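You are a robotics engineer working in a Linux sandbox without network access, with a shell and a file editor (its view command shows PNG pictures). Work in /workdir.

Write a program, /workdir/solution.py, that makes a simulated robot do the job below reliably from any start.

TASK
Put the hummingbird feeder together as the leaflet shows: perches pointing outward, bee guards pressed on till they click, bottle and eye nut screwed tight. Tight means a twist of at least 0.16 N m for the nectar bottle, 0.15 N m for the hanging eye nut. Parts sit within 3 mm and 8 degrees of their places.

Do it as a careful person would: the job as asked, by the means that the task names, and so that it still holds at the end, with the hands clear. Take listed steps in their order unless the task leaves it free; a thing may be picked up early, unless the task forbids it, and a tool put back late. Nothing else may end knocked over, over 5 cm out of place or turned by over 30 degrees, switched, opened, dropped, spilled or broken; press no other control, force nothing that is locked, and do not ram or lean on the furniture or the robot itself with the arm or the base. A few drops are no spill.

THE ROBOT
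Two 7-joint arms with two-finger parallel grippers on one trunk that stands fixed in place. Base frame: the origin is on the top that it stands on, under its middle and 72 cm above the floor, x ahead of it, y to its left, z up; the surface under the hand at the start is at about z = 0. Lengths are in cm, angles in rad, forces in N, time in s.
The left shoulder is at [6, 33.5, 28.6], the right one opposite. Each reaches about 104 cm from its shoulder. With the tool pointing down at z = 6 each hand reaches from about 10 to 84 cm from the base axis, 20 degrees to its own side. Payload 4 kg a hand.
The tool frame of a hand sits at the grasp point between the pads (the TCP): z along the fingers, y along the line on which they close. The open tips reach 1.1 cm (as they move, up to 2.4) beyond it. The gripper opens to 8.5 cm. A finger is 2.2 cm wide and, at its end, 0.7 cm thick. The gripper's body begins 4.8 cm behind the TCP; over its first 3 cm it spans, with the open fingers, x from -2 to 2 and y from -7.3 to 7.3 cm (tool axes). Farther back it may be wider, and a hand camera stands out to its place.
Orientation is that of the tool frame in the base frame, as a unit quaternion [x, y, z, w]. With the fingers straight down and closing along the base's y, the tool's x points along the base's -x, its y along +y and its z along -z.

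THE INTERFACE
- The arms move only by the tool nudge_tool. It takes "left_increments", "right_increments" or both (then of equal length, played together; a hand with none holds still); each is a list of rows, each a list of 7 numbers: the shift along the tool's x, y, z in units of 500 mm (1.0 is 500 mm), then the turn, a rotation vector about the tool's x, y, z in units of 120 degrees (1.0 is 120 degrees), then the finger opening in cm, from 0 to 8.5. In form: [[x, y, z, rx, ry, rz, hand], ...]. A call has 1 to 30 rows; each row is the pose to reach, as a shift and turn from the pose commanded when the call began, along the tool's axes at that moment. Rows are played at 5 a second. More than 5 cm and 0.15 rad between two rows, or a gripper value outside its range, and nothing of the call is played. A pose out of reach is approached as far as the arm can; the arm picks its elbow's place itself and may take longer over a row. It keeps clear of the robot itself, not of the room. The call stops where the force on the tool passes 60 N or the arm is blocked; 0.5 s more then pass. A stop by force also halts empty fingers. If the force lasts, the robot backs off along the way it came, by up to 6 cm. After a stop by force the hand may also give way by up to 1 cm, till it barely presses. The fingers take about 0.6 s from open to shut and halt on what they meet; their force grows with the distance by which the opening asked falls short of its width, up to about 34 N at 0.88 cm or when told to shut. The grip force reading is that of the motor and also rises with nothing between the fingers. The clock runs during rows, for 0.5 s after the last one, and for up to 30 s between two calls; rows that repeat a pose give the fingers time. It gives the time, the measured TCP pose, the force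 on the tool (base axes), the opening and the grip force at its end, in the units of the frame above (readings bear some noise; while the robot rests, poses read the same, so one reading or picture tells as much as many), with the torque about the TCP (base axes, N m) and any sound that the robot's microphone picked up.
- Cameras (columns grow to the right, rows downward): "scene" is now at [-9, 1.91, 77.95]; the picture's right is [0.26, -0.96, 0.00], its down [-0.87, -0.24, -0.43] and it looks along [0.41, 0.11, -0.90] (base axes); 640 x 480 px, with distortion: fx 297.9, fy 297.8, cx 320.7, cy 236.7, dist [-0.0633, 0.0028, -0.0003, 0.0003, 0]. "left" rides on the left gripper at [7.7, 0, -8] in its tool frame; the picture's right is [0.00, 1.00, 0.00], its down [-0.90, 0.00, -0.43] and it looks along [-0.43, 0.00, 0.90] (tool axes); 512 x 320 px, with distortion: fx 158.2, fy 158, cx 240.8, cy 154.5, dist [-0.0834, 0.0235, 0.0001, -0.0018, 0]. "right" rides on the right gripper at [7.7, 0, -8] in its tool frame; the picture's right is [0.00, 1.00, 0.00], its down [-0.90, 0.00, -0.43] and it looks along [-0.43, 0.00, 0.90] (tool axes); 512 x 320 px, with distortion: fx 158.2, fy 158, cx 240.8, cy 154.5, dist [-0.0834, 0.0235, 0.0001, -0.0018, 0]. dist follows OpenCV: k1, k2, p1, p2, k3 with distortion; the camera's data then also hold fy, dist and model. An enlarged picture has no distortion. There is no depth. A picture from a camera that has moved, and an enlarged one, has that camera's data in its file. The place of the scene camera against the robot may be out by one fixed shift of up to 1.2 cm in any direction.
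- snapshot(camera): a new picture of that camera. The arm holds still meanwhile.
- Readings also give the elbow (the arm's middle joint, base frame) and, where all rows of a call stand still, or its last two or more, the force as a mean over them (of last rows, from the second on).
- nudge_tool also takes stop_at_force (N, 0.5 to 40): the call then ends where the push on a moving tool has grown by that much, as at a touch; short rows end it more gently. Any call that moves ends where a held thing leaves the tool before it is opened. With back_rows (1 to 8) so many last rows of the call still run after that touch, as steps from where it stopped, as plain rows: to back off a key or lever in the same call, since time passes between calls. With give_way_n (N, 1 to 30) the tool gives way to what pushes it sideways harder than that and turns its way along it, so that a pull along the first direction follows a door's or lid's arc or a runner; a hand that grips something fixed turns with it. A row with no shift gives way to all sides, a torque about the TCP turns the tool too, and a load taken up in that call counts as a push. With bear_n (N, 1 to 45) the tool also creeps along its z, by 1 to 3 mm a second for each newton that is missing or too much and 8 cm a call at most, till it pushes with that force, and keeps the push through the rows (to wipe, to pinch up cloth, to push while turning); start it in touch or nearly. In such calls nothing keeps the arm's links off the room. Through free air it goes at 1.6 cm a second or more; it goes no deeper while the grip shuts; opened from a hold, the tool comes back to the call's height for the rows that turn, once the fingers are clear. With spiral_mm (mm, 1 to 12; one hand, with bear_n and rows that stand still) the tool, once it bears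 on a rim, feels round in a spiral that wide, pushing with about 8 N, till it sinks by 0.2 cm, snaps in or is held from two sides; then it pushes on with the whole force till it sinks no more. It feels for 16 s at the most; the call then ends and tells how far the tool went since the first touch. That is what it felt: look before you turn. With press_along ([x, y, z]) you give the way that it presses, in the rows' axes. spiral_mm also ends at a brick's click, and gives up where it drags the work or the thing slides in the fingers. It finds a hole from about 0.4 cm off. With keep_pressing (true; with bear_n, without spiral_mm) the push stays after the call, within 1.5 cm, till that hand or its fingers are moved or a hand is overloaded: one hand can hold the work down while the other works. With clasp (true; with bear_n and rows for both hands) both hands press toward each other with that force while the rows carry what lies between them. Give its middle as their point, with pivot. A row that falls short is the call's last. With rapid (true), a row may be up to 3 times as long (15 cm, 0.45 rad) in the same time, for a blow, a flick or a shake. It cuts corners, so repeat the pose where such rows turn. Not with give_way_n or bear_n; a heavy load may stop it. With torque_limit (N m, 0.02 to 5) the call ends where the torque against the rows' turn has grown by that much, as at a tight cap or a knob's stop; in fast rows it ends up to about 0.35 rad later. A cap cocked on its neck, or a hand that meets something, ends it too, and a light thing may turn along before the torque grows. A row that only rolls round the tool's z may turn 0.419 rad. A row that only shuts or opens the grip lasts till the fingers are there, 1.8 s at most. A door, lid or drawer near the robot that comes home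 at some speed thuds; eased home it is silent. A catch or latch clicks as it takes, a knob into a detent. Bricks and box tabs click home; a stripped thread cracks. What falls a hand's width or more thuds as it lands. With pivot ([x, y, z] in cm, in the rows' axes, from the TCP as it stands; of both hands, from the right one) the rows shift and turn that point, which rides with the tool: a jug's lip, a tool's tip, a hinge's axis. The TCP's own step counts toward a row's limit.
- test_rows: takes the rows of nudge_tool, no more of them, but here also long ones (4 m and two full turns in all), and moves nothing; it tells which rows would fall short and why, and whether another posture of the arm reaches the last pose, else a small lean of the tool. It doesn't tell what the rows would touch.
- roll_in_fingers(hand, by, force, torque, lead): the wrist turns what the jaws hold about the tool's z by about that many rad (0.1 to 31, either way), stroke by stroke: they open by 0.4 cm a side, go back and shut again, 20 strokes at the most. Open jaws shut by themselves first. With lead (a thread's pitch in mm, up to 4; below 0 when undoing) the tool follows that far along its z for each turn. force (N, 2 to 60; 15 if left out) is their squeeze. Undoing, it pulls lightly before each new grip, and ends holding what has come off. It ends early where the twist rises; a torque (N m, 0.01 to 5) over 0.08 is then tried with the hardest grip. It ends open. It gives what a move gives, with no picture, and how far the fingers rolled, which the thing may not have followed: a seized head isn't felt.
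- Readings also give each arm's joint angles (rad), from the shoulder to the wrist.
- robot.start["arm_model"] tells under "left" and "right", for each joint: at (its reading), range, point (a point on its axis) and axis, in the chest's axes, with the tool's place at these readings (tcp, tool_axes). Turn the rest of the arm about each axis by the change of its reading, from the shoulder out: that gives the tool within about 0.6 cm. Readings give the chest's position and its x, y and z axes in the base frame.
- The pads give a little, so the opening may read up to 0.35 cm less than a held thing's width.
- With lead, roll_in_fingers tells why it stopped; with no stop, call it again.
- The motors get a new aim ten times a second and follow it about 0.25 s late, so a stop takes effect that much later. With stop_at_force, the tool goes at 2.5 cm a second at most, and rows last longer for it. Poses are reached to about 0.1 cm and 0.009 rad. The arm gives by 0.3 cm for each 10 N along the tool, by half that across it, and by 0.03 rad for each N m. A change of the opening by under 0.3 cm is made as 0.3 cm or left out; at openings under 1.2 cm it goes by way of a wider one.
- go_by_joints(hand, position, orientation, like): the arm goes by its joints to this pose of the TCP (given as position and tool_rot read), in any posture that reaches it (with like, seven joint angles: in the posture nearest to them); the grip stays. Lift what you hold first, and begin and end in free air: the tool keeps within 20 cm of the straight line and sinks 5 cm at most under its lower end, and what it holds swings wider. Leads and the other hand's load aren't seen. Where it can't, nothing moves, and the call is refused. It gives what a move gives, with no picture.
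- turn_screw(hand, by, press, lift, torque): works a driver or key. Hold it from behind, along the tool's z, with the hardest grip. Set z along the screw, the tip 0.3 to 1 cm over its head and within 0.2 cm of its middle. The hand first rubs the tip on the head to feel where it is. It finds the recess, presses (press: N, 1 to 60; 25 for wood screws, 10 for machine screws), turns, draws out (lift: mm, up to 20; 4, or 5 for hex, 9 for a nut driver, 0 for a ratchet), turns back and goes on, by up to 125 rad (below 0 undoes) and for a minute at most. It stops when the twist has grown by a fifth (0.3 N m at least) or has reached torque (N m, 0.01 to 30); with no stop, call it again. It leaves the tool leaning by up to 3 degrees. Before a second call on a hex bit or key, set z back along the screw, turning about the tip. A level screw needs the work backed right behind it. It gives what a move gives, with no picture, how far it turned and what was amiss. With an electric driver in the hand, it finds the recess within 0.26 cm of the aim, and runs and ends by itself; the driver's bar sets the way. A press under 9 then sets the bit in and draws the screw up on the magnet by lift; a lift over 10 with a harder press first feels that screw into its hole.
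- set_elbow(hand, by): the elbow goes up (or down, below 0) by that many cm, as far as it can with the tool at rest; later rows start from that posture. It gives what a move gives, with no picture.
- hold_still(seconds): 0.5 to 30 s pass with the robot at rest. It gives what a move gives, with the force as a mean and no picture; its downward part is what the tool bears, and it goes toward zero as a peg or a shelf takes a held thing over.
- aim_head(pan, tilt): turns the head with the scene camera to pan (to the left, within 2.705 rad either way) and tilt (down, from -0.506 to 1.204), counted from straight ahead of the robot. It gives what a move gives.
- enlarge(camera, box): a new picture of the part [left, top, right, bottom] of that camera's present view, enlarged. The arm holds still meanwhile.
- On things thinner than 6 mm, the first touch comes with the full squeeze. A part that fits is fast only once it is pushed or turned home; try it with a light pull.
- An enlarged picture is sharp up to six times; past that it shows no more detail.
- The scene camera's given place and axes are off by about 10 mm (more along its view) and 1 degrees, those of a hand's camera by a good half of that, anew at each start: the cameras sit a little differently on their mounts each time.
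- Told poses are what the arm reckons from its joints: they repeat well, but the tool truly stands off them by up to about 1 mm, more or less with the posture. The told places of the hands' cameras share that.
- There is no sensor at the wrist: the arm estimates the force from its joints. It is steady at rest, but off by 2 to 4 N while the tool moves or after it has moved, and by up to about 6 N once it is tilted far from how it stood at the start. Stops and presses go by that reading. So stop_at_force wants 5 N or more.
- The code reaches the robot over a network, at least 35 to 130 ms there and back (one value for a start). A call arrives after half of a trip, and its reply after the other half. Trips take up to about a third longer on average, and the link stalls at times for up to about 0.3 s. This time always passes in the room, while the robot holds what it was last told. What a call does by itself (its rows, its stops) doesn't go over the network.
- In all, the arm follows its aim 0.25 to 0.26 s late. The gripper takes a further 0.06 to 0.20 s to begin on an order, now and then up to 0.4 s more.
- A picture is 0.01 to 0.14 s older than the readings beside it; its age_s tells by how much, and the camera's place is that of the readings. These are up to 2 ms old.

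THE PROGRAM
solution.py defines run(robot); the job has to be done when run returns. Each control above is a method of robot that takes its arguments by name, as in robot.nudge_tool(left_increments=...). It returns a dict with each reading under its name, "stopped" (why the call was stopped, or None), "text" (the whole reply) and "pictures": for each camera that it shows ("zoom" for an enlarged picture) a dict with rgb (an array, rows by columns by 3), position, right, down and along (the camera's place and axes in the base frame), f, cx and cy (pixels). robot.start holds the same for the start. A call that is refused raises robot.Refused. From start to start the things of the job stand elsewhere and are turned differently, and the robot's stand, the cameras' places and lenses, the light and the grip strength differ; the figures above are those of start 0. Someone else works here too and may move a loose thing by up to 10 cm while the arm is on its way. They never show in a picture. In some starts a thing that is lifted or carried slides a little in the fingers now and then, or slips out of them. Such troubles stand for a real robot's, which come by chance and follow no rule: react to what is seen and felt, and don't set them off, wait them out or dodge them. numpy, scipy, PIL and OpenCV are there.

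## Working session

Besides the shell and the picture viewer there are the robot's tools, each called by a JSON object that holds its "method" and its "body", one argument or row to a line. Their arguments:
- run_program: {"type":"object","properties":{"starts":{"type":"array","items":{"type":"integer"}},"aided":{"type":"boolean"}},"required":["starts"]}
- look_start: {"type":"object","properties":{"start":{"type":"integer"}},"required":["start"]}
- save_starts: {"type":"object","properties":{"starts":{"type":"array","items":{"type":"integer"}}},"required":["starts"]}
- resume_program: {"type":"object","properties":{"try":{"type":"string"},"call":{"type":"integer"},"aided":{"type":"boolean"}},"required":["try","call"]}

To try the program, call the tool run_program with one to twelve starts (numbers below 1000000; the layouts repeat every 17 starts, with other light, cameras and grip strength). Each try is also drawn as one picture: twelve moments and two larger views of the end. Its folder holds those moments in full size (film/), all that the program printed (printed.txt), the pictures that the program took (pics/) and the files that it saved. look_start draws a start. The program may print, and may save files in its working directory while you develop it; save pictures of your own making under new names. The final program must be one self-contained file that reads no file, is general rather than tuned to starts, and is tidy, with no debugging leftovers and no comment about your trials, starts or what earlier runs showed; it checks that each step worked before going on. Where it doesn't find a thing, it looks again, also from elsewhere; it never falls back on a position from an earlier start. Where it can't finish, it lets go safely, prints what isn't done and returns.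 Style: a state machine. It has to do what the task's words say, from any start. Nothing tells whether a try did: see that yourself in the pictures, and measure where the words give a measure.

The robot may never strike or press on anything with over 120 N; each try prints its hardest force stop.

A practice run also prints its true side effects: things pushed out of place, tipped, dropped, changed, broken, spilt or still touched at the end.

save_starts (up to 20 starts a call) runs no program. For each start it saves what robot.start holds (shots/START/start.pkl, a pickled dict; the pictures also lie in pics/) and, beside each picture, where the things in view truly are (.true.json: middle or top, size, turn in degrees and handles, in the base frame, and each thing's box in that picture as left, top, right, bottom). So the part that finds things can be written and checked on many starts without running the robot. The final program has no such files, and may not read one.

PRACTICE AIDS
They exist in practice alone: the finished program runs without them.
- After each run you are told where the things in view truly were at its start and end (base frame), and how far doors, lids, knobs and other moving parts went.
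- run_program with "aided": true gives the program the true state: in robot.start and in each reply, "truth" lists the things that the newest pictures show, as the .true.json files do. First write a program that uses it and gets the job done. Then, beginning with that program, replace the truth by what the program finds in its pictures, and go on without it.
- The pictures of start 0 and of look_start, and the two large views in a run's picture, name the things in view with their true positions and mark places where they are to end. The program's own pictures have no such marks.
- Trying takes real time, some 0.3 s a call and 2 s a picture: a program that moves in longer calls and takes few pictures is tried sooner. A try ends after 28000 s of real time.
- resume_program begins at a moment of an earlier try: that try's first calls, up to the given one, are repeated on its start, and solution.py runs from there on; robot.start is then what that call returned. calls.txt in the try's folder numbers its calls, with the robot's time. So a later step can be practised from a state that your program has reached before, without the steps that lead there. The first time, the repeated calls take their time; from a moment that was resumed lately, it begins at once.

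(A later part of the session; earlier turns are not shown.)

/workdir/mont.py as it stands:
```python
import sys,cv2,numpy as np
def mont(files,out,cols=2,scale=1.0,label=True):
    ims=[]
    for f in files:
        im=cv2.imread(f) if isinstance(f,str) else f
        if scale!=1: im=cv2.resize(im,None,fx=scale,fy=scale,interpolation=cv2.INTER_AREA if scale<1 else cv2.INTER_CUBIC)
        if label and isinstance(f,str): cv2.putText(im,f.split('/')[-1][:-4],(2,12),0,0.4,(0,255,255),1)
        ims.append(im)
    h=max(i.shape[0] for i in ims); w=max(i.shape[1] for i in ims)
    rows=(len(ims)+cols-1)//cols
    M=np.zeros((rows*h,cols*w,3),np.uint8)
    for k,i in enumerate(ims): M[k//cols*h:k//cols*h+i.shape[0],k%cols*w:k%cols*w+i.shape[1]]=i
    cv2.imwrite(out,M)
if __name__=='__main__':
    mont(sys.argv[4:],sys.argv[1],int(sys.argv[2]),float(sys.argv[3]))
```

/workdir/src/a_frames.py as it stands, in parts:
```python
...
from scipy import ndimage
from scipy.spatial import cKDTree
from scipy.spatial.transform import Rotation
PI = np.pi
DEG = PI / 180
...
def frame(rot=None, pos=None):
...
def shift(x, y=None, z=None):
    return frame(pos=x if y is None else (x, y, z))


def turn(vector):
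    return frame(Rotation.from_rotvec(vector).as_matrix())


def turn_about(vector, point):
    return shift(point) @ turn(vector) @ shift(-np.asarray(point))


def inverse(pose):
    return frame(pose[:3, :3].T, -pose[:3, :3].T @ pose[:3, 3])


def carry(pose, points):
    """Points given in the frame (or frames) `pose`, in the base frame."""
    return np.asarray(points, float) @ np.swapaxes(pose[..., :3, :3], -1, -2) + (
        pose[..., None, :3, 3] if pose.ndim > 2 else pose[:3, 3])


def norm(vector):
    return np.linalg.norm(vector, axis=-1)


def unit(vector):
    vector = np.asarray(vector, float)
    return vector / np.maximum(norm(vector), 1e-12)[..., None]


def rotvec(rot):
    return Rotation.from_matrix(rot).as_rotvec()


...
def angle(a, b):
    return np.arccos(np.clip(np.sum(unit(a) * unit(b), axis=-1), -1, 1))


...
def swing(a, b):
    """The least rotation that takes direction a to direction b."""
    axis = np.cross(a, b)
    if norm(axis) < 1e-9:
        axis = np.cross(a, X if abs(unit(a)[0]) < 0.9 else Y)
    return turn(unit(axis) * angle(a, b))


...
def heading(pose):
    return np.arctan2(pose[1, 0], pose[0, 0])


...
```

View /workdir/tmp/a.png

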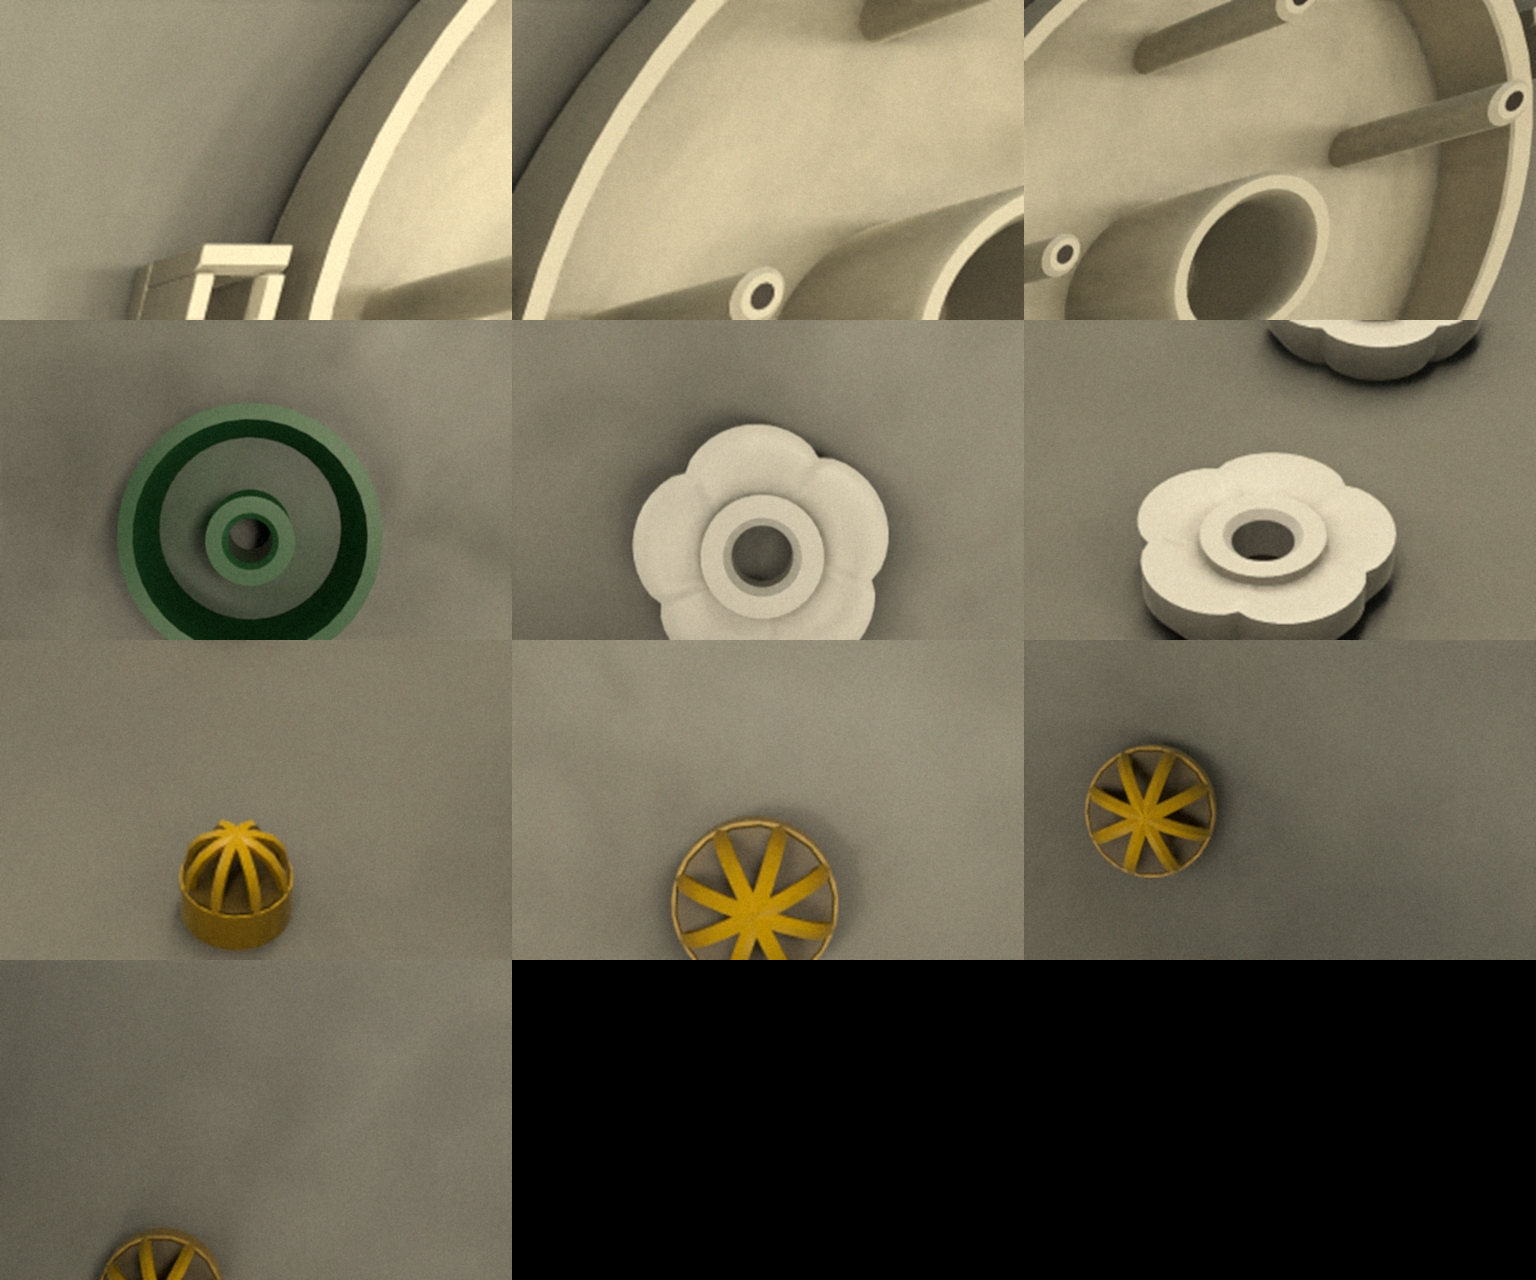

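View /workdir/tmp/b.png

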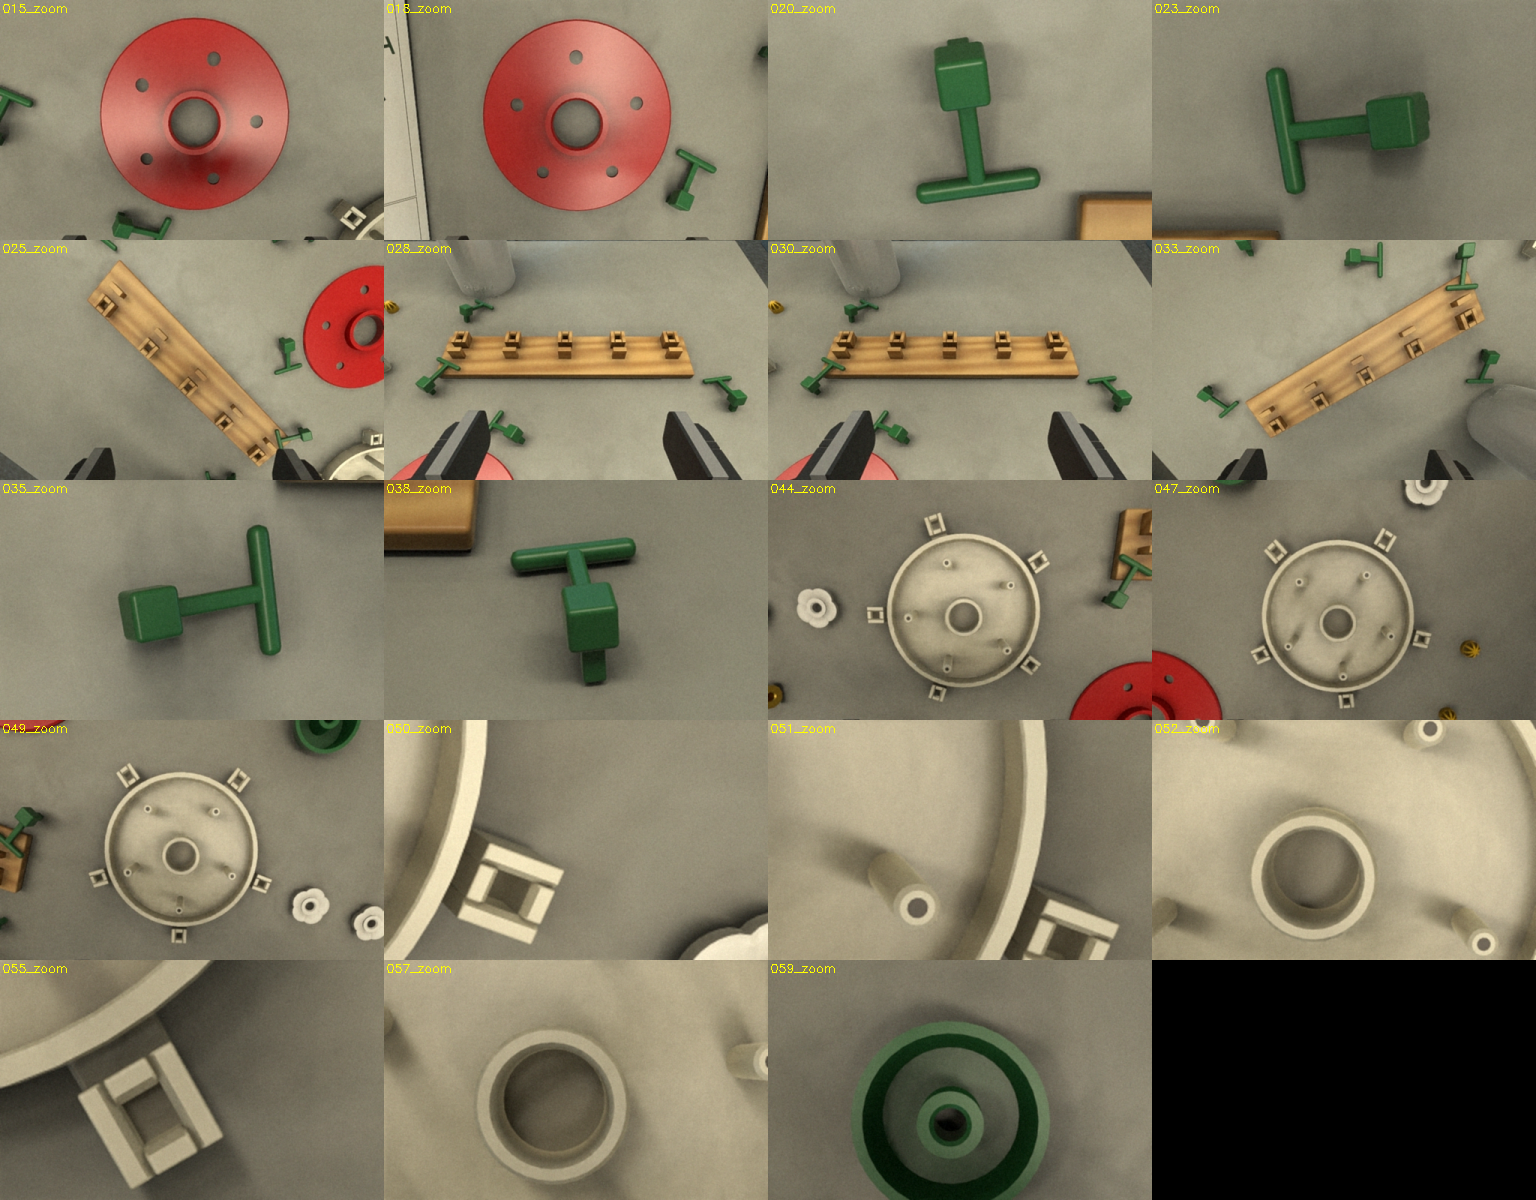

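View /workdir/tmp/c.png

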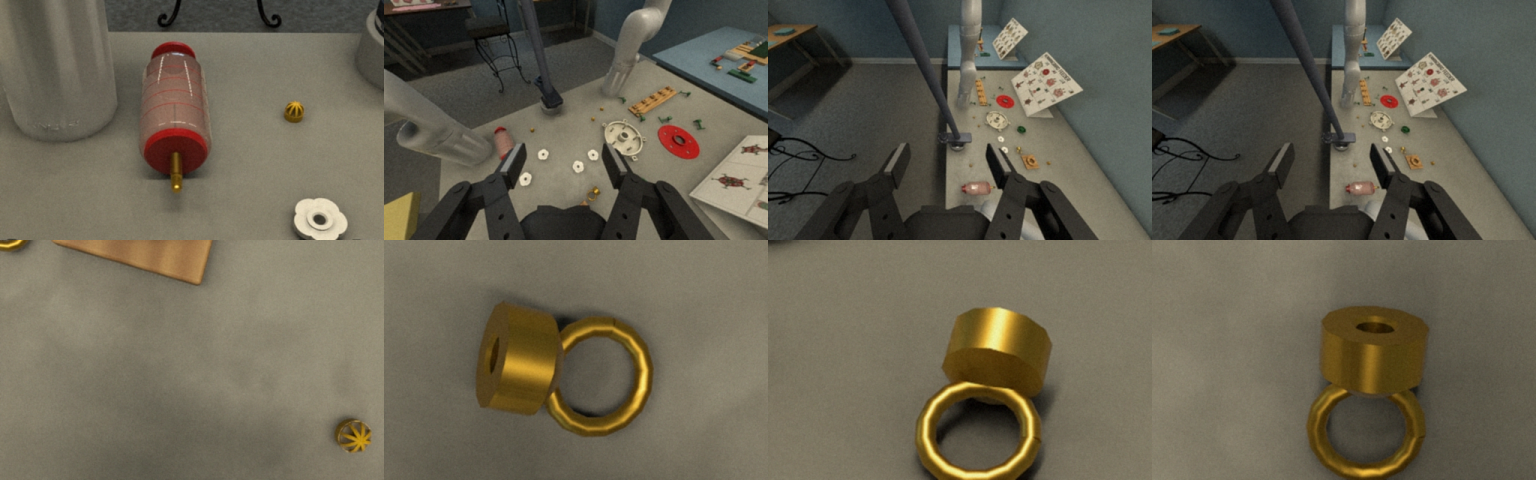

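```bash
cd /workdir; cat > src/b_solids.py <<'E'

# ---------------------------------------------------------------- solids

def skin(rings):
    """The closed mesh over rings of points, each counter-clockwise seen from the next."""
    rings = np.asarray(rings, float)
    count, around = rings.shape[:2]
    here = np.arange(count * around).reshape(count, around)
    beside = np.roll(here, -1, axis=1)
    quads = np.stack([here[:-1], beside[:-1], beside[1:], here[1:]], -1).reshape(-1, 4)
    return rings.reshape(-1, 3), np.vstack([quads[:, :3], quads[:, [0, 2, 3]]])


def lathe(profile, sides=24, radial=None):
    """A profile of (radius, height) turned about z, listed up the outside and down the inside."""
    phi = np.arange(sides) * 2 * PI / sides
    scale = np.ones(sides) if radial is None else radial(phi)
    return skin([np.column_stack([r * scale * np.cos(phi), r * scale * np.sin(phi), np.full(sides, z)])
                 for r, z in profile])


def prism(outline, bottom, top, bevel=0.0):
    """A convex counter-clockwise outline drawn up along z."""
    outline = np.asarray(outline, float)
    middle = outline.mean(axis=0)
    inset = outline - bevel * np.sign(outline - middle)
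    levels = [(0 * outline + middle, bottom), (inset, bottom), (outline, bottom + bevel),
              (outline, top - bevel), (inset, top), (0 * outline + middle, top)]
    return skin([np.column_stack([ring, np.full(len(ring), z)]) for ring, z in levels])


def block(xs, ys, zs, bevel=0.0):
    (x0, x1), (y0, y1), b = xs, ys, bevel
    return prism([(x0 + b, y0), (x1 - b, y0), (x1, y0 + b), (x1, y1 - b),
                  (x1 - b, y1), (x0 + b, y1), (x0, y1 - b), (x0, y0 + b)], *zs, bevel)


def placed(pose, mesh):
    return carry(pose, mesh[0]), mesh[1]


def rod(start, end, radius, sides=12):
    """A capsule."""
    along = np.subtract(end, start)
    arc = np.linspace(0, PI / 2, 4)
    profile = [(radius * np.sin(a), -radius * np.cos(a)) for a in arc]
    profile += [(radius * np.cos(a), norm(along) + radius * np.sin(a)) for a in arc]
    return placed(shift(start) @ swing(Z, along), lathe(profile, sides))


def hoop(radius, wire, sides=16):
    arc = np.arange(13) * PI / 6
    return lathe(zip(radius + wire * np.cos(arc), wire * np.sin(arc)), sides)


def repeated(count, *meshes):
    return [placed(turn(Z * 2 * PI * k / count), mesh) for k in range(count) for mesh in meshes]


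class Solid:
    """A shape made of closed meshes, with the edges that a camera can see of it."""

    def __init__(self, *meshes, spacing=0.3):
        points, faces, count = [], [], 0
        for corners, triangles in meshes:
            _, first, merged = np.unique(corners.round(5) + 0.0, axis=0, return_index=True, return_inverse=True)
            points.append(corners[first])
            faces.append(merged.ravel()[triangles] + count)
            count += len(first)
        self.points, faces = np.vstack(points), np.vstack(faces)
        a, b, c = self.points[faces].transpose(1, 0, 2)
        normals = np.cross(b - a, c - a)
        real = norm(normals) > 1e-8
        self.faces, self.normals = faces[real], unit(normals[real])
        ends = np.sort(self.faces[:, [0, 1, 1, 2, 2, 0]].reshape(-1, 2), axis=1)
        order = np.lexsort(ends.T)
        twin = np.flatnonzero((ends[order[1:]] == ends[order[:-1]]).all(axis=1))
        sides = np.column_stack([order[twin], order[twin + 1]]) // 3
        bend = angle(self.normals[sides[:, 0]], self.normals[sides[:, 1]])
        bent = bend > 1e-3
        self.edges, self.sides, self.sharp = ends[order[twin]][bent], sides[bent], bend[bent] > 40 * DEG
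        self.middle = (self.points.min(axis=0) + self.points.max(axis=0)) / 2
        self.radius = norm(self.points - self.middle).max()
        self.cloud = self.surface(spacing)

    def surface(self, spacing):
        """Points spread evenly over the faces."""
        corners = self.points[self.faces]
        steps = np.ceil(2 * norm(corners - np.roll(corners, 1, axis=1)).max(axis=1) / spacing).astype(int)
        cloud = []
        for count in np.unique(steps):
            i, j = np.triu_indices(count + 1)
            cloud.append((np.column_stack([i, j - i, count - j]) / count @ corners[steps == count]).reshape(-1, 3))
        cloud = np.vstack(cloud)
        cells = np.floor(cloud / spacing + 0.5).astype(np.int64) @ [1 << 40, 1 << 20, 1]
        return cloud[np.unique(cells, return_index=True)[1]]

    def facing(self, eye):
        """Which faces are turned toward a point given in the solid's frame."""
        return np.sum((eye - self.points[self.faces[:, 0]]) * self.normals, axis=1) > 0

E
cat > src/e_vision.py <<'E'

# ---------------------------------------------------------------- pictures and model fitting

class Body:
    """A solid at a pose, with what is believed of that pose before it is fitted."""

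    def __init__(self, solid, pose, spread=None, inner=1.0):
        self.solid, self.pose, self.belief, self.inner = solid, pose, pose, inner
        self.spread = np.broadcast_to(FREE if spread is None else spread, 6)
        self.score = 0.0
        self.seen = 0


FREE = (3.0, 3.0, 3.0, 1.0, 1.0, 1.0)
FLAT = (3.0, 3.0, 0.02, 0.002, 0.002, 1.0)
FIXED = 1e-4


class Eye:
    """A camera, with the correction from its told pose to its true one."""

    def __init__(self, name):
        self.name, self.fix = name, np.eye(4)
        self.spread = np.array([1.2] * 3 + [0.02] * 3) * (1.0 if name == "scene" else 0.6)


def told_pose(picture):
    axes = np.column_stack([picture[key] for key in ("right", "down", "along")])
    return frame(Rotation.from_matrix(axes).as_matrix(), picture["position"])


class View:
    """An enlarged picture, which has no distortion, and what hides things in it."""

    def __init__(self, picture, eye, screens=()):
        self.eye, self.told, self.screens = eye, told_pose(picture), list(screens)
        self.focal, self.centre = picture["f"], np.array([picture["cx"], picture["cy"]])
        self.rgb = cv2.GaussianBlur(np.asarray(picture["rgb"], np.float32), (0, 0), 0.8)
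        self.size = np.array(self.rgb.shape[1::-1])
        mix = np.float32([[0.3, 0.5, 0.2], [0.9, -0.9, 0.0], [0.3, 0.3, -0.6]])
        self.tone = np.log(self.rgb + 20) @ mix.T
        self.slopes = [cv2.Sobel(self.tone, cv2.CV_32F, dx, 1 - dx, scale=1 / 8) for dx in (1, 0)]
        self.fields = {}

    @property
    def pose(self):
        return self.told @ self.eye.fix

    def local(self, points):
        return carry(inverse(self.pose), points)

    def pixels(self, local):
        return local[..., :2] / np.maximum(local[..., 2:], 1e-3) * self.focal + self.centre

    def project(self, points):
        return self.pixels(self.local(points))

    def scale(self, point):
        """Pixels per cm at a point."""
        return self.focal / max(self.local(point)[2], 1.0)

    def rays(self, pixels):
        flat = (np.asarray(pixels, float) - self.centre) / self.focal
        return np.concatenate([flat, np.ones_like(flat[..., :1])], -1) @ self.pose[:3, :3].T

    def on_level(self, pixels, height):
        rays, origin = self.rays(pixels), self.pose[:3, 3]
        return origin + rays * (height - origin[2]) / np.minimum(rays[..., 2:], -1e-3)

    def shows(self, pixels, margin=2):
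        return ((pixels > margin) & (pixels < self.size - 1 - margin)).all(axis=-1)

    def field(self, shrink):
        """Edge directions (as doubled angles) times their distinctness, in a shrunk picture."""
        if shrink not in self.fields:
            tone = cv2.GaussianBlur(self.tone, (0, 0), 0.45 * shrink)[::shrink, ::shrink]
            gx, gy = (cv2.Sobel(tone, cv2.CV_32F, dx, 1 - dx, scale=1 / 8) for dx in (1, 0))
            doubled = np.dstack([(gx * gx - gy * gy).sum(axis=2), (2 * gx * gy).sum(axis=2)])
            self.fields[shrink] = doubled / (norm(doubled)[..., None] + np.float32(0.035 ** 2))
        return self.fields[shrink]


def sample(image, pixels):
    """The image's values at pixels given as an (n, m, 2) array."""
    return cv2.remap(image, pixels.astype(np.float32), None, cv2.INTER_LINEAR, borderMode=cv2.BORDER_REPLICATE)


def hidden(view, local, solids, slack=0.04):
    """Which points, given in the camera's frame, lie behind any of the (solid, pose) pairs."""
    result = np.zeros(len(local), bool)
    for solid, pose in solids:
        pose = inverse(view.pose) @ pose
        middle = carry(pose, solid.middle)
        near = np.flatnonzero(~result & (norm(np.cross(unit(local), middle)) < solid.radius))
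        if not len(near):
            continue
        corners = carry(pose, solid.points)[solid.faces[solid.facing(inverse(pose)[:3, 3])]]
        spans = np.cross(np.roll(corners, -1, axis=1), np.roll(corners, -2, axis=1))
        volume = np.sum(spans[:, 0] * corners[:, 0], axis=1)
        spans = (spans[np.abs(volume) > 1e-7] / volume[np.abs(volume) > 1e-7, None, None]).astype(np.float32)
        points = (local[near] * (1 - slack / norm(local[near]))[:, None]).astype(np.float32).T
        a, b, c = (spans[:, k] @ points for k in range(3))
        result[near] = ((np.minimum(np.minimum(a, b), c) >= 0) & (a + b + c > 1)).any(axis=0)
    return result


class Outline:
    """Points along the edges of a body that show in a view."""

    def __init__(self, view, body, others=(), most=700):
        self.view, self.body, solid = view, body, body.solid
        eye = carry(inverse(body.pose), view.pose[:3, 3])
        front = solid.facing(eye)[solid.sides]
        turning = front[:, 0] != front[:, 1]
        chosen = np.flatnonzero(turning | (solid.sharp & front.any(axis=1) & (body.inner > 0)))
        start, end = solid.points[solid.edges[chosen]].transpose(1, 0, 2)
        lengths = norm(np.cross(end - start, unit(start - eye)))
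        total = np.cumsum(lengths)
        step = max(3 / view.scale(carry(body.pose, solid.middle)), total[-1] / (2 * most))
        marks = np.arange(step / 2, total[-1], step)
        which = np.searchsorted(total, marks)
        self.tangents = (end - start)[which]
        self.points = end[which] - self.tangents * ((total[which] - marks) / lengths[which])[:, None]
        local, pixels, normals = self.locate()
        keep = view.shows(pixels, 3) & (local[:, 2] > 2)
        keep[keep] = ~hidden(view, local[keep], [(solid, body.pose), *others, *view.screens])
        local, normals = local[keep], np.pad(normals[keep], ((0, 0), (0, 1)))
        aside = normals * 2 * local[:, 2:] / view.focal
        self.rim = np.zeros(len(local))
        for sign in (1, -1):
            self.rim += sign * ~hidden(view, 50 * (local + sign * aside), [(solid, body.pose)])
        self.points, self.tangents = self.points[keep], self.tangents[keep]
        self.weight = np.where(self.rim != 0, 1.0, body.inner)

    def locate(self):
        """The points in the camera's frame and in the picture, and the edges' normals there."""
        pose = inverse(self.view.pose) @ self.body.pose
        local = carry(pose, self.points)
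        normals = unit(np.cross(local, self.tangents @ pose[:3, :3].T)[:, :2])
        return local, self.view.pixels(local), normals

    def seek(self, reach):
        """For each point the offset along its normal to the likeliest edge, and how distinct that is."""
        _, pixels, normals = self.locate()
        span = int(np.ceil(2 * reach)) + 1
        steps = np.arange(-span, span + 1)
        probe = pixels[:, None] + steps[:, None] * normals[:, None]
        gx, gy = (sample(slope, probe) for slope in self.view.slopes)
        nx, ny = normals[:, 0, None, None], normals[:, 1, None, None]
        across = norm(gx * nx + gy * ny)
        strength = np.maximum(across - 1.2 * norm(gx * ny - gy * nx), 0)[:, 1:-1]
        before, here, after = across[:, :-2], across[:, 1:-1], across[:, 2:]
        peak = (here >= before) & (here > after)
        merit = peak * strength / (strength + 0.04) * np.exp(-0.5 * (steps[1:-1] / reach) ** 2)
        best = np.arange(len(pixels)), merit.argmax(axis=1)
        bend = np.minimum(before - 2 * here + after, -1e-6)[best]
        offset = steps[1:-1][best[1]] + np.clip(0.5 * (before - after)[best] / bend, -0.5, 0.5)
        distinct = (peak * strength)[best] ** 2
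        self.marks = pixels + offset[:, None] * normals
        self.trust = distinct / (distinct + 0.012 ** 2)
        return offset

    def match(self, tolerance):
        """The weighted share of the points that have an edge on them."""
        if not self.weight.sum():
            return 0.0
        close = np.exp(-0.5 * (self.seek(tolerance) / tolerance) ** 2)
        return float(np.average(self.trust * close, weights=self.weight))

    def best_shift(self, reach):
        """Slides the outline by up to `reach` pixels: the best agreement and its shift."""
        if self.weight.sum() < 5:
            return 0.0, np.zeros(2)
        _, pixels, normals = self.locate()
        shrink = int(np.clip(np.ptp(pixels, axis=0).max() / 70, 1, 4))
        span = int(np.ceil(reach / shrink))
        field = np.pad(self.view.field(shrink), ((span, span + 1), (span, span + 1), (0, 0)))
        cells = np.rint(pixels / shrink).astype(int)
        low, high = cells.min(axis=0), cells.max(axis=0) + 1
        stamp = np.zeros((*(high - low)[::-1], 2), np.float32)
        doubled = np.column_stack([normals[:, 0] ** 2 - normals[:, 1] ** 2, 2 * normals[:, 0] * normals[:, 1]])
        np.add.at(stamp, tuple((cells - low).T[::-1]), doubled * self.weight[:, None] / self.weight.sum())
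        agreement = cv2.matchTemplate(field[low[1]:high[1] + 2 * span, low[0]:high[0] + 2 * span], stamp, cv2.TM_CCORR)
        _, top, _, where = cv2.minMaxLoc(agreement)
        return top, (np.array(where) - span) * float(shrink)


def slide(view, body, reach, others=(), level=True):
    """Moves a body by up to `reach` cm to where its edges agree best with the picture."""
    middle = carry(body.pose, body.solid.middle)
    agreement, moved = Outline(view, body, others, 350).best_shift(reach * view.scale(middle))
    pixel = view.project(middle) + moved
    across = view.pose[:3, 3] + view.rays(pixel) * view.local(middle)[2]
    body.pose = shift((view.on_level(pixel, middle[2]) if level else across) - middle) @ body.pose
    return agreement


def fit(bodies, views, reaches=(5, 3, 1.5, 1.2), others=(), eyes=()):
    """Fits the bodies' poses, and the given cameras' corrections, to the edges in the views."""
    slots = {id(item): slice(6 * k, 6 * k + 6) for k, item in enumerate([*bodies, *eyes])}
    for reach in reaches:
        outlines = [Outline(view, body, [*others, *((b.solid, b.pose) for b in bodies if b is not body)])
                    for view in views for body in bodies]
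        outlines = [outline for outline in outlines if outline.weight.sum() > 5]
        for step in range(4):
            square, pull = np.zeros((6 * len(slots),) * 2), np.zeros(6 * len(slots))
            for item in (*bodies, *eyes):
                if item in eyes:
                    error = np.r_[item.fix[:3, 3], rotvec(item.fix[:3, :3])]
                else:
                    middles = carry(np.array([item.pose, item.belief]), [item.solid.middle])[:, 0]
                    error = np.r_[middles[0] - middles[1], rotvec(item.pose[:3, :3] @ item.belief[:3, :3].T)]
                square[slots[id(item)], slots[id(item)]] = np.diag(1 / item.spread ** 2)
                pull[slots[id(item)]] = -error / item.spread ** 2
            for outline in outlines:
                view, body = outline.view, outline.body
                if step % 2 == 0:
                    outline.seek(reach)
                local, pixels, normals = outline.locate()
                miss = np.sum((outline.marks - pixels) * normals, axis=1)
                weight = outline.weight * outline.trust / (1 + (miss / (0.7 * reach)) ** 2) ** 2
                weight *= min(1.0, 80 / outline.weight.sum()) / 0.6 ** 2
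                slope = np.column_stack([normals, -np.sum(normals * local[:, :2], axis=1) / local[:, 2]])
                slope *= view.focal / local[:, 2:]
                world = slope @ view.pose[:3, :3].T
                lever = (outline.points - body.solid.middle) @ body.pose[:3, :3].T
                jac = np.zeros((len(miss), len(pull)))
                jac[:, slots[id(body)]] = np.hstack([world, np.cross(lever, world)])
                if view.eye in eyes:
                    jac[:, slots[id(view.eye)]] = -np.hstack([slope, np.cross(local, slope)])
                square += jac.T @ (jac * weight[:, None])
                pull += jac.T @ (miss * weight)
            change = np.linalg.solve(square, pull).reshape(-1, 2, 3)
            for body, (move, twist) in zip(bodies, change):
                body.pose = shift(move) @ turn_about(twist, carry(body.pose, body.solid.middle)) @ body.pose
            for eye, (move, twist) in zip(eyes, change[len(bodies):]):
                eye.fix = eye.fix @ shift(move) @ turn(twist)
    for body in bodies:
        own = [outline for outline in outlines if outline.body is body]
        body.seen = sum(outline.weight.sum() for outline in own)
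        body.score = min((outline.match(max(1.3, 0.03 * outline.view.scale(body.pose[:3, 3]))) for outline in own),
                         default=0.0)

E
cat > dev.py <<'E'
"""Offline helpers."""
import glob,json,pickle,sys,cv2,numpy as np
from mont import mont
def load(*names):
    src=''.join(open(f).read() for f in sorted(glob.glob('src/*.py')) if not names or f.split('/')[1][0] in names)
    import types; m=types.ModuleType('sol'); exec(compile(src,'sol','exec'),m.__dict__); return m
def pic(path):
    d=json.load(open(path[:-4]+'.json')); d['rgb']=cv2.imread(path)[:,:,::-1]; return d
def draw(m,view,bodies,others=(),k=1,crop=None):
    im=cv2.resize(view.rgb[:,:,::-1].clip(0,255).astype(np.uint8),None,fx=k,fy=k,interpolation=cv2.INTER_CUBIC)
    allp=[]
    for b in bodies:
        o=m.Outline(view,b,[*others,*((c.solid,c.pose) for c in bodies if c is not b)],1200)
        _,px,_=o.locate(); allp.append(px)
        for p,r in zip(px,o.rim):
            x,y=np.rint((p+.5)*k-.5).astype(int); im[y:y+1+(k>1),x:x+1+(k>1)]=(255,0,255) if r else (255,120,0)
    if crop and len(np.vstack(allp)):
        c=(np.vstack(allp).min(0)+np.vstack(allp).max(0))/2*k; w,h=crop
        x=int(np.clip(c[0]-w/2,0,max(0,im.shape[1]-w))); y=int(np.clip(c[1]-h/2,0,max(0,im.shape[0]-h))); im=im[y:y+h,x:x+w].copy()
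    return im
E
cat > tmp/geo.py <<'E'
import sys; sys.path.insert(0,'.')
from dev import *
m=load('a','b','e'); globals().update({k:v for k,v in m.__dict__.items() if not k.startswith('__')})
def basin(g):
    rim=lathe([(0,0),(g['R'],0),(g['R'],g['H']),(g['Ri'],g['H']),(g['Ri'],g['F']),(g['No'],g['F']),(g['No'],g['NH']),(g['Nc'],g['NH']),(g['Ni'],g['NH']-(g['Nc']-g['Ni'])*g['Nk']),(g['Ni'],g['NB']),(0,g['NB'])],48)
    tube=placed(shift(g['Tr'],0,0),lathe([(0,g['F']-.05),(g['To'],g['F']-.05),(g['To'],g['TH']-g['Tc']),(g['Tt'],g['TH']),(g['Ti'],g['TH']),(g['Ti'],g['TH']-.05),(0,g['TH']-.05)],16))
    sq=lambda phi: np.ones(len(phi))*2**.5
    sock=placed(shift(g['Sr'],0,0)@turn(Z*PI/4),lathe([(0,0),(g['So'],0),(g['So'],g['SH']),(g['Sc'],g['SH']),(g['Si'],g['SH']-g['Sd']),(g['Si'],.4),(0,.4)],4,sq))
    return [rim]+repeated(5,tube,sock)
G=dict(R=7.0,H=1.8,Ri=6.55,F=.3,No=1.6,NH=3.4,Nc=1.3,Ni=1.15,Nk=1.5,NB=1.0,Tr=4.5,To=.35,TH=4.05,Tc=.2,Tt=.26,Ti=.15,Sr=8.15,So=.7,SH=2.0,Sc=.45,Si=.33,Sd=.15)
def measure(build,g,free,items,reaches=(3,2,1.5),eyes=(),inner=1.0):
    """items: list of (body, views). Alternates pose fits with a joint step on geometry and poses."""
    for reach in reaches:
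        S=Solid(*build(g),spacing=3)
        raw=np.vstack([a for a,_ in build(g)]); idx=cKDTree(raw).query(S.points)[1]
        D=[(np.vstack([a for a,_ in build({**g,k:g[k]+1e-4})])-raw)[idx]/1e-4 for k in free]
        rows=[];rhs=[];n=len(free)+6*len(items)
        for bi,(b,views) in enumerate(items):
            b.solid=S; b.inner=inner; fit([b],views,(reach,),eyes=eyes)
            for v in views:
                o=Outline(v,b,most=1500)
                if not len(o.points): continue
                off=o.seek(reach); local,px,nr=o.locate()
                A,Bb=S.points[S.edges[:,0]],S.points[S.edges[:,1]]
                d=Bb-A; t=np.clip(np.einsum('nek,ek->ne',o.points[:,None]-A,d)/np.sum(d*d,1),0,1)
                e=norm(A+t[...,None]*d-o.points[:,None]).argmin(1); t=t[np.arange(len(e)),e][:,None]
                sl=np.column_stack([nr,-np.sum(nr*local[:,:2],1)/local[:,2]])*v.focal/local[:,2:]
                w=sl@v.pose[:3,:3].T; gm=w@b.pose[:3,:3]
                J=np.zeros((len(e),n))
                for k in range(len(free)): J[:,k]=np.sum(gm*(D[k][S.edges[e,0]]*(1-t)+D[k][S.edges[e,1]]*t),1)
                J[:,len(free)+6*bi:][:,:6]=np.hstack([w,np.cross((o.points-S.middle)@b.pose[:3,:3].T,w)])
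                W=np.sqrt(o.trust*o.weight/(1+(off/reach/.7)**2)**2)*.4
                rows.append(J*W[:,None]); rhs.append(off*W)
        J=np.vstack(rows); r=np.concatenate(rhs)
        P=np.r_[np.full(len(free),1/.1**2),np.concatenate([1/b.spread**2 for b,_ in items])]
        dx=np.linalg.solve(J.T@J+np.diag(P),J.T@r)
        for k,a in zip(free,dx): g[k]+=a
    sd=np.sqrt(np.diag(np.linalg.inv(J.T@J+np.diag(P))))
    print({k:f'{g[k]:.3f}'+('?' if s>.03 else '') for k,s in zip(free,sd)},[round(b.score,2) for b,_ in items])
    for b,_ in items: b.solid=Solid(*build(g),spacing=3)
EL,ER=Eye('left'),Eye('right')
V=lambda n,e: View(pic(f'runs/006_start17/pics/{n:03d}_zoom.png'),e)
P7=pickle.load(open('runs/007_start17/pics.pkl','rb'))
E
cat > tmp/g1.py <<'E'
exec(open('tmp/geo.py').read())
import time
S=Solid(*basin(G),spacing=1); print(len(S.faces),len(S.edges))
T0=shift(28.5,17.04,0)@turn(-Z*PI/2)
vl=[V(n,EL) for n in (4,6,9,12)]; vr=[V(n,ER) for n in (44,47,49)]
out=[]
for v in vl+vr:
    b=Body(S,T0,(3,3,3,.02,.02,1)); t=time.time(); a=slide(v,b,3); fit([b],[v]); print(round(a,2),b.pose[:3,3].round(2),round(b.score,2),round(time.time()-t,2))
    out.append(draw(m,v,[b],k=2,crop=(640,600)))
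mont(out[:1]+out[5:6],'tmp/a.png',2)
E
python3 tmp/g1.py
```

```text
1864 1472
0.63 [28.34 17.06  0.33] 0.72 0.86
0.62 [28.23 16.8   0.33] 0.71 0.65
0.63 [28.48 16.71  0.32] 0.73 0.7
0.66 [28.6  16.84  0.32] 0.73 0.61
0.49 [29.63 16.62 -0.38] 0.7 0.57
0.52 [28.31 18.08 -0.34] 0.69 0.72
0.52 [27.42 16.89 -0.35] 0.7 0.66
```

View /workdir/tmp/a.png

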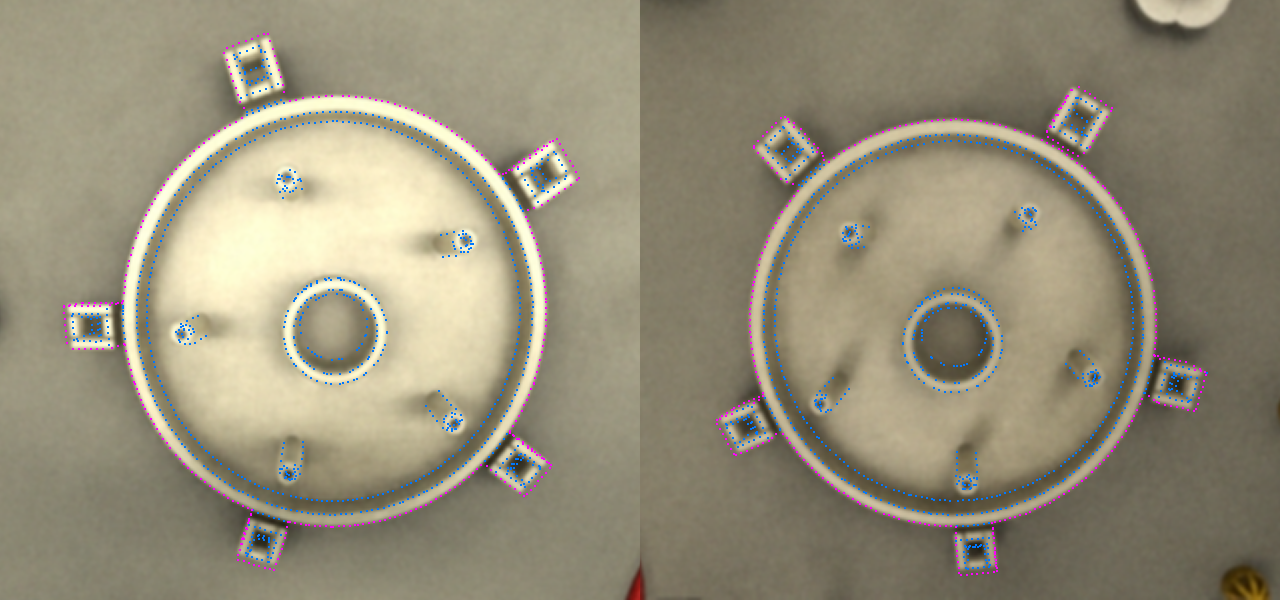

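```bash
cd /workdir; python3 - <<'E'
s=open('src/e_vision.py').read()
s=s.replace("""        self.tone = np.log(self.rgb + 20) @ mix.T
        self.slopes = [cv2.Sobel(self.tone, cv2.CV_32F, dx, 1 - dx, scale=1 / 8) for dx in (1, 0)]
""","""        self.tone = self.rgb @ mix.T
        self.light = cv2.GaussianBlur(self.tone[..., 0], (0, 0), 8)[..., None] + 20
        self.slopes = [cv2.Sobel(self.tone, cv2.CV_32F, dx, 1 - dx, scale=1 / 8) / self.light for dx in (1, 0)]
""")
s=s.replace("""            gx, gy = (cv2.Sobel(tone, cv2.CV_32F, dx, 1 - dx, scale=1 / 8) for dx in (1, 0))
            doubled""","""            light = self.light[::shrink, ::shrink]
            gx, gy = (cv2.Sobel(tone, cv2.CV_32F, dx, 1 - dx, scale=1 / 8) / light for dx in (1, 0))
            doubled""")
s+='''
def align_eye(eye, views, poses, solid):
    """Sets a camera's correction so that a solid's poses, found view by view, become one on the table."""
    marks = solid.middle + solid.radius * np.array([X, -X, Y, -Y]) * 0.7
    local = [view.local(carry(pose, marks)) for view, pose in zip(views, poses)]

    def unpack(values):
        return shift(values[:3]) @ turn(values[3:6]), shift(*values[6:8], 0) @ turn(Z * values[8])

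    def misses(values):
        fix, pose = unpack(values)
        errors = [carry(view.told @ fix, seen) - carry(pose, marks) for view, seen in zip(views, local)]
        return np.r_[np.ravel(errors) / 0.1, values[:6] / eye.spread]

    eye.fix, pose = unpack(least_squares(misses, np.r_[np.zeros(6), poses[0][:2, 3], heading(poses[0])]).x)
    return pose

'''
open('src/e_vision.py','w').write(s)
s=open('src/a_frames.py').read()
s=s.replace("from scipy.spatial import cKDTree","from scipy.optimize import least_squares\nfrom scipy.spatial import cKDTree")
open('src/a_frames.py','w').write(s)
E
cat > tmp/g1.py <<'E'
exec(open('tmp/geo.py').read())
S=Solid(*basin(G),spacing=1)
T0=shift(28.5,17.04,0)@turn(-Z*PI/2)
vl=[V(n,EL) for n in (4,6,9,12)]; vr=[V(n,ER) for n in (44,47,49)]
B=[]
for e,vs in ((EL,vl),(ER,vr)):
    ps=[]
    for v in vs:
        b=Body(S,T0,(3,3,3,.02,.02,1)); a=slide(v,b,3); fit([b],[v]); ps.append(b.pose)
    b=Body(S,align_eye(e,vs,ps,S),FLAT); fit([b],vs,eyes=[e]); B.append(b)
    print(b.pose[:3,3].round(3),heading(b.pose)/DEG,e.fix[:3,3].round(3),rotvec(e.fix[:3,:3])/DEG,b.score)
vc=[V(n,ER) for n in (50,51,52,55,57)]+[View(p,ER) for p in P7['basin']]
items=[(B[0],vl),(B[1],vr)]
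free=[k for k in G if k not in('R','Nk')]
measure(basin,G,free,items,(3,2,1.5),eyes=[EL,ER])
for v in vc:
    b=Body(B[1].solid,B[1].pose,(.05,.05,.03,.002,.002,.003)); fit([b],[v],(8,4)); print((b.pose[:3,3]-B[1].pose[:3,3]).round(3)); items.append((b,[v]))
measure(basin,G,free,items,(5,3,3,2,1.5))
for e,b,vs in ((EL,B[0],vl),(ER,B[1],vr)):
    fit([b],vs,eyes=[e]); print(b.pose[:3,3].round(3),heading(b.pose)/DEG,e.fix[:3,3].round(3),rotvec(e.fix[:3,:3])/DEG,b.score)
pickle.dump((EL.fix,ER.fix,G),open('tmp/cal17.pkl','wb'))
mont([draw(m,vs[0],[b]) for b,vs in items[2:]],'tmp/a.png',3)
E
python3 tmp/g1.py
```

```text
[2.8432e+01 1.6882e+01 1.0000e-03] -90.03477333284934 [-0.029  0.059  0.336] [ 0.08103126 -0.22796512 -0.25259969] 0.664895393167363
[28.558 16.955  0.   ] -90.40643467707362 [ 0.094 -0.427 -0.564] [1.14512644 0.49503156 0.20866065] 0.6586992429504079
{'H': '1.836', 'Ri': '6.592', 'F': '0.112?', 'No': '1.578', 'NH': '3.406?', 'Nc': '1.310', 'Ni': '1.228', 'NB': '0.915?', 'Tr': '4.546', 'To': '0.347', 'TH': '4.053?', 'Tc': '0.234?', 'Tt': '0.257', 'Ti': '0.218', 'Sr': '8.121', 'So': '0.699', 'SH': '1.967?', 'Sc': '0.445', 'Si': '0.391', 'Sd': '0.109?'} [0.51, 0.22]
[ 0.026  0.024 -0.013]
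[-0.024  0.026 -0.003]
[-0.091  0.035  0.018]
[-0.005  0.031 -0.01 ]
[-0.005  0.015  0.017]
[ 0.097  0.037 -0.007]
[-0.012  0.035  0.001]
[-0.037 -0.019 -0.002]
{'H': '1.829', 'Ri': '6.615', 'F': '0.105?', 'No': '1.568', 'NH': '3.384?', 'Nc': '1.317', 'Ni': '1.260', 'NB': '0.803?', 'Tr': '4.575', 'To': '0.369', 'TH': '3.979?', 'Tc': '0.274?', 'Tt': '0.254', 'Ti': '0.236', 'Sr': '8.106', 'So': '0.703', 'SH': '1.940', 'Sc': '0.456', 'Si': '0.400', 'Sd': '0.152?'} [0.39, 0.22, 0.18, 0.2, 0.12, 0.2, 0.09, 0.2, 0.11, 0.08]
[2.8433e+01 1.6884e+01 1.0000e-03] -89.95138151559216 [-0.006  0.066  0.201] [ 0.03907729 -0.26167588 -0.34319837] 0.7573571734180675
[28.614 17.017 -0.   ] -91.99478962051982 [ 0.077  0.026 -0.192] [ 0.15477209 -0.20308729 -0.05708214] 0.23451560111998457
```

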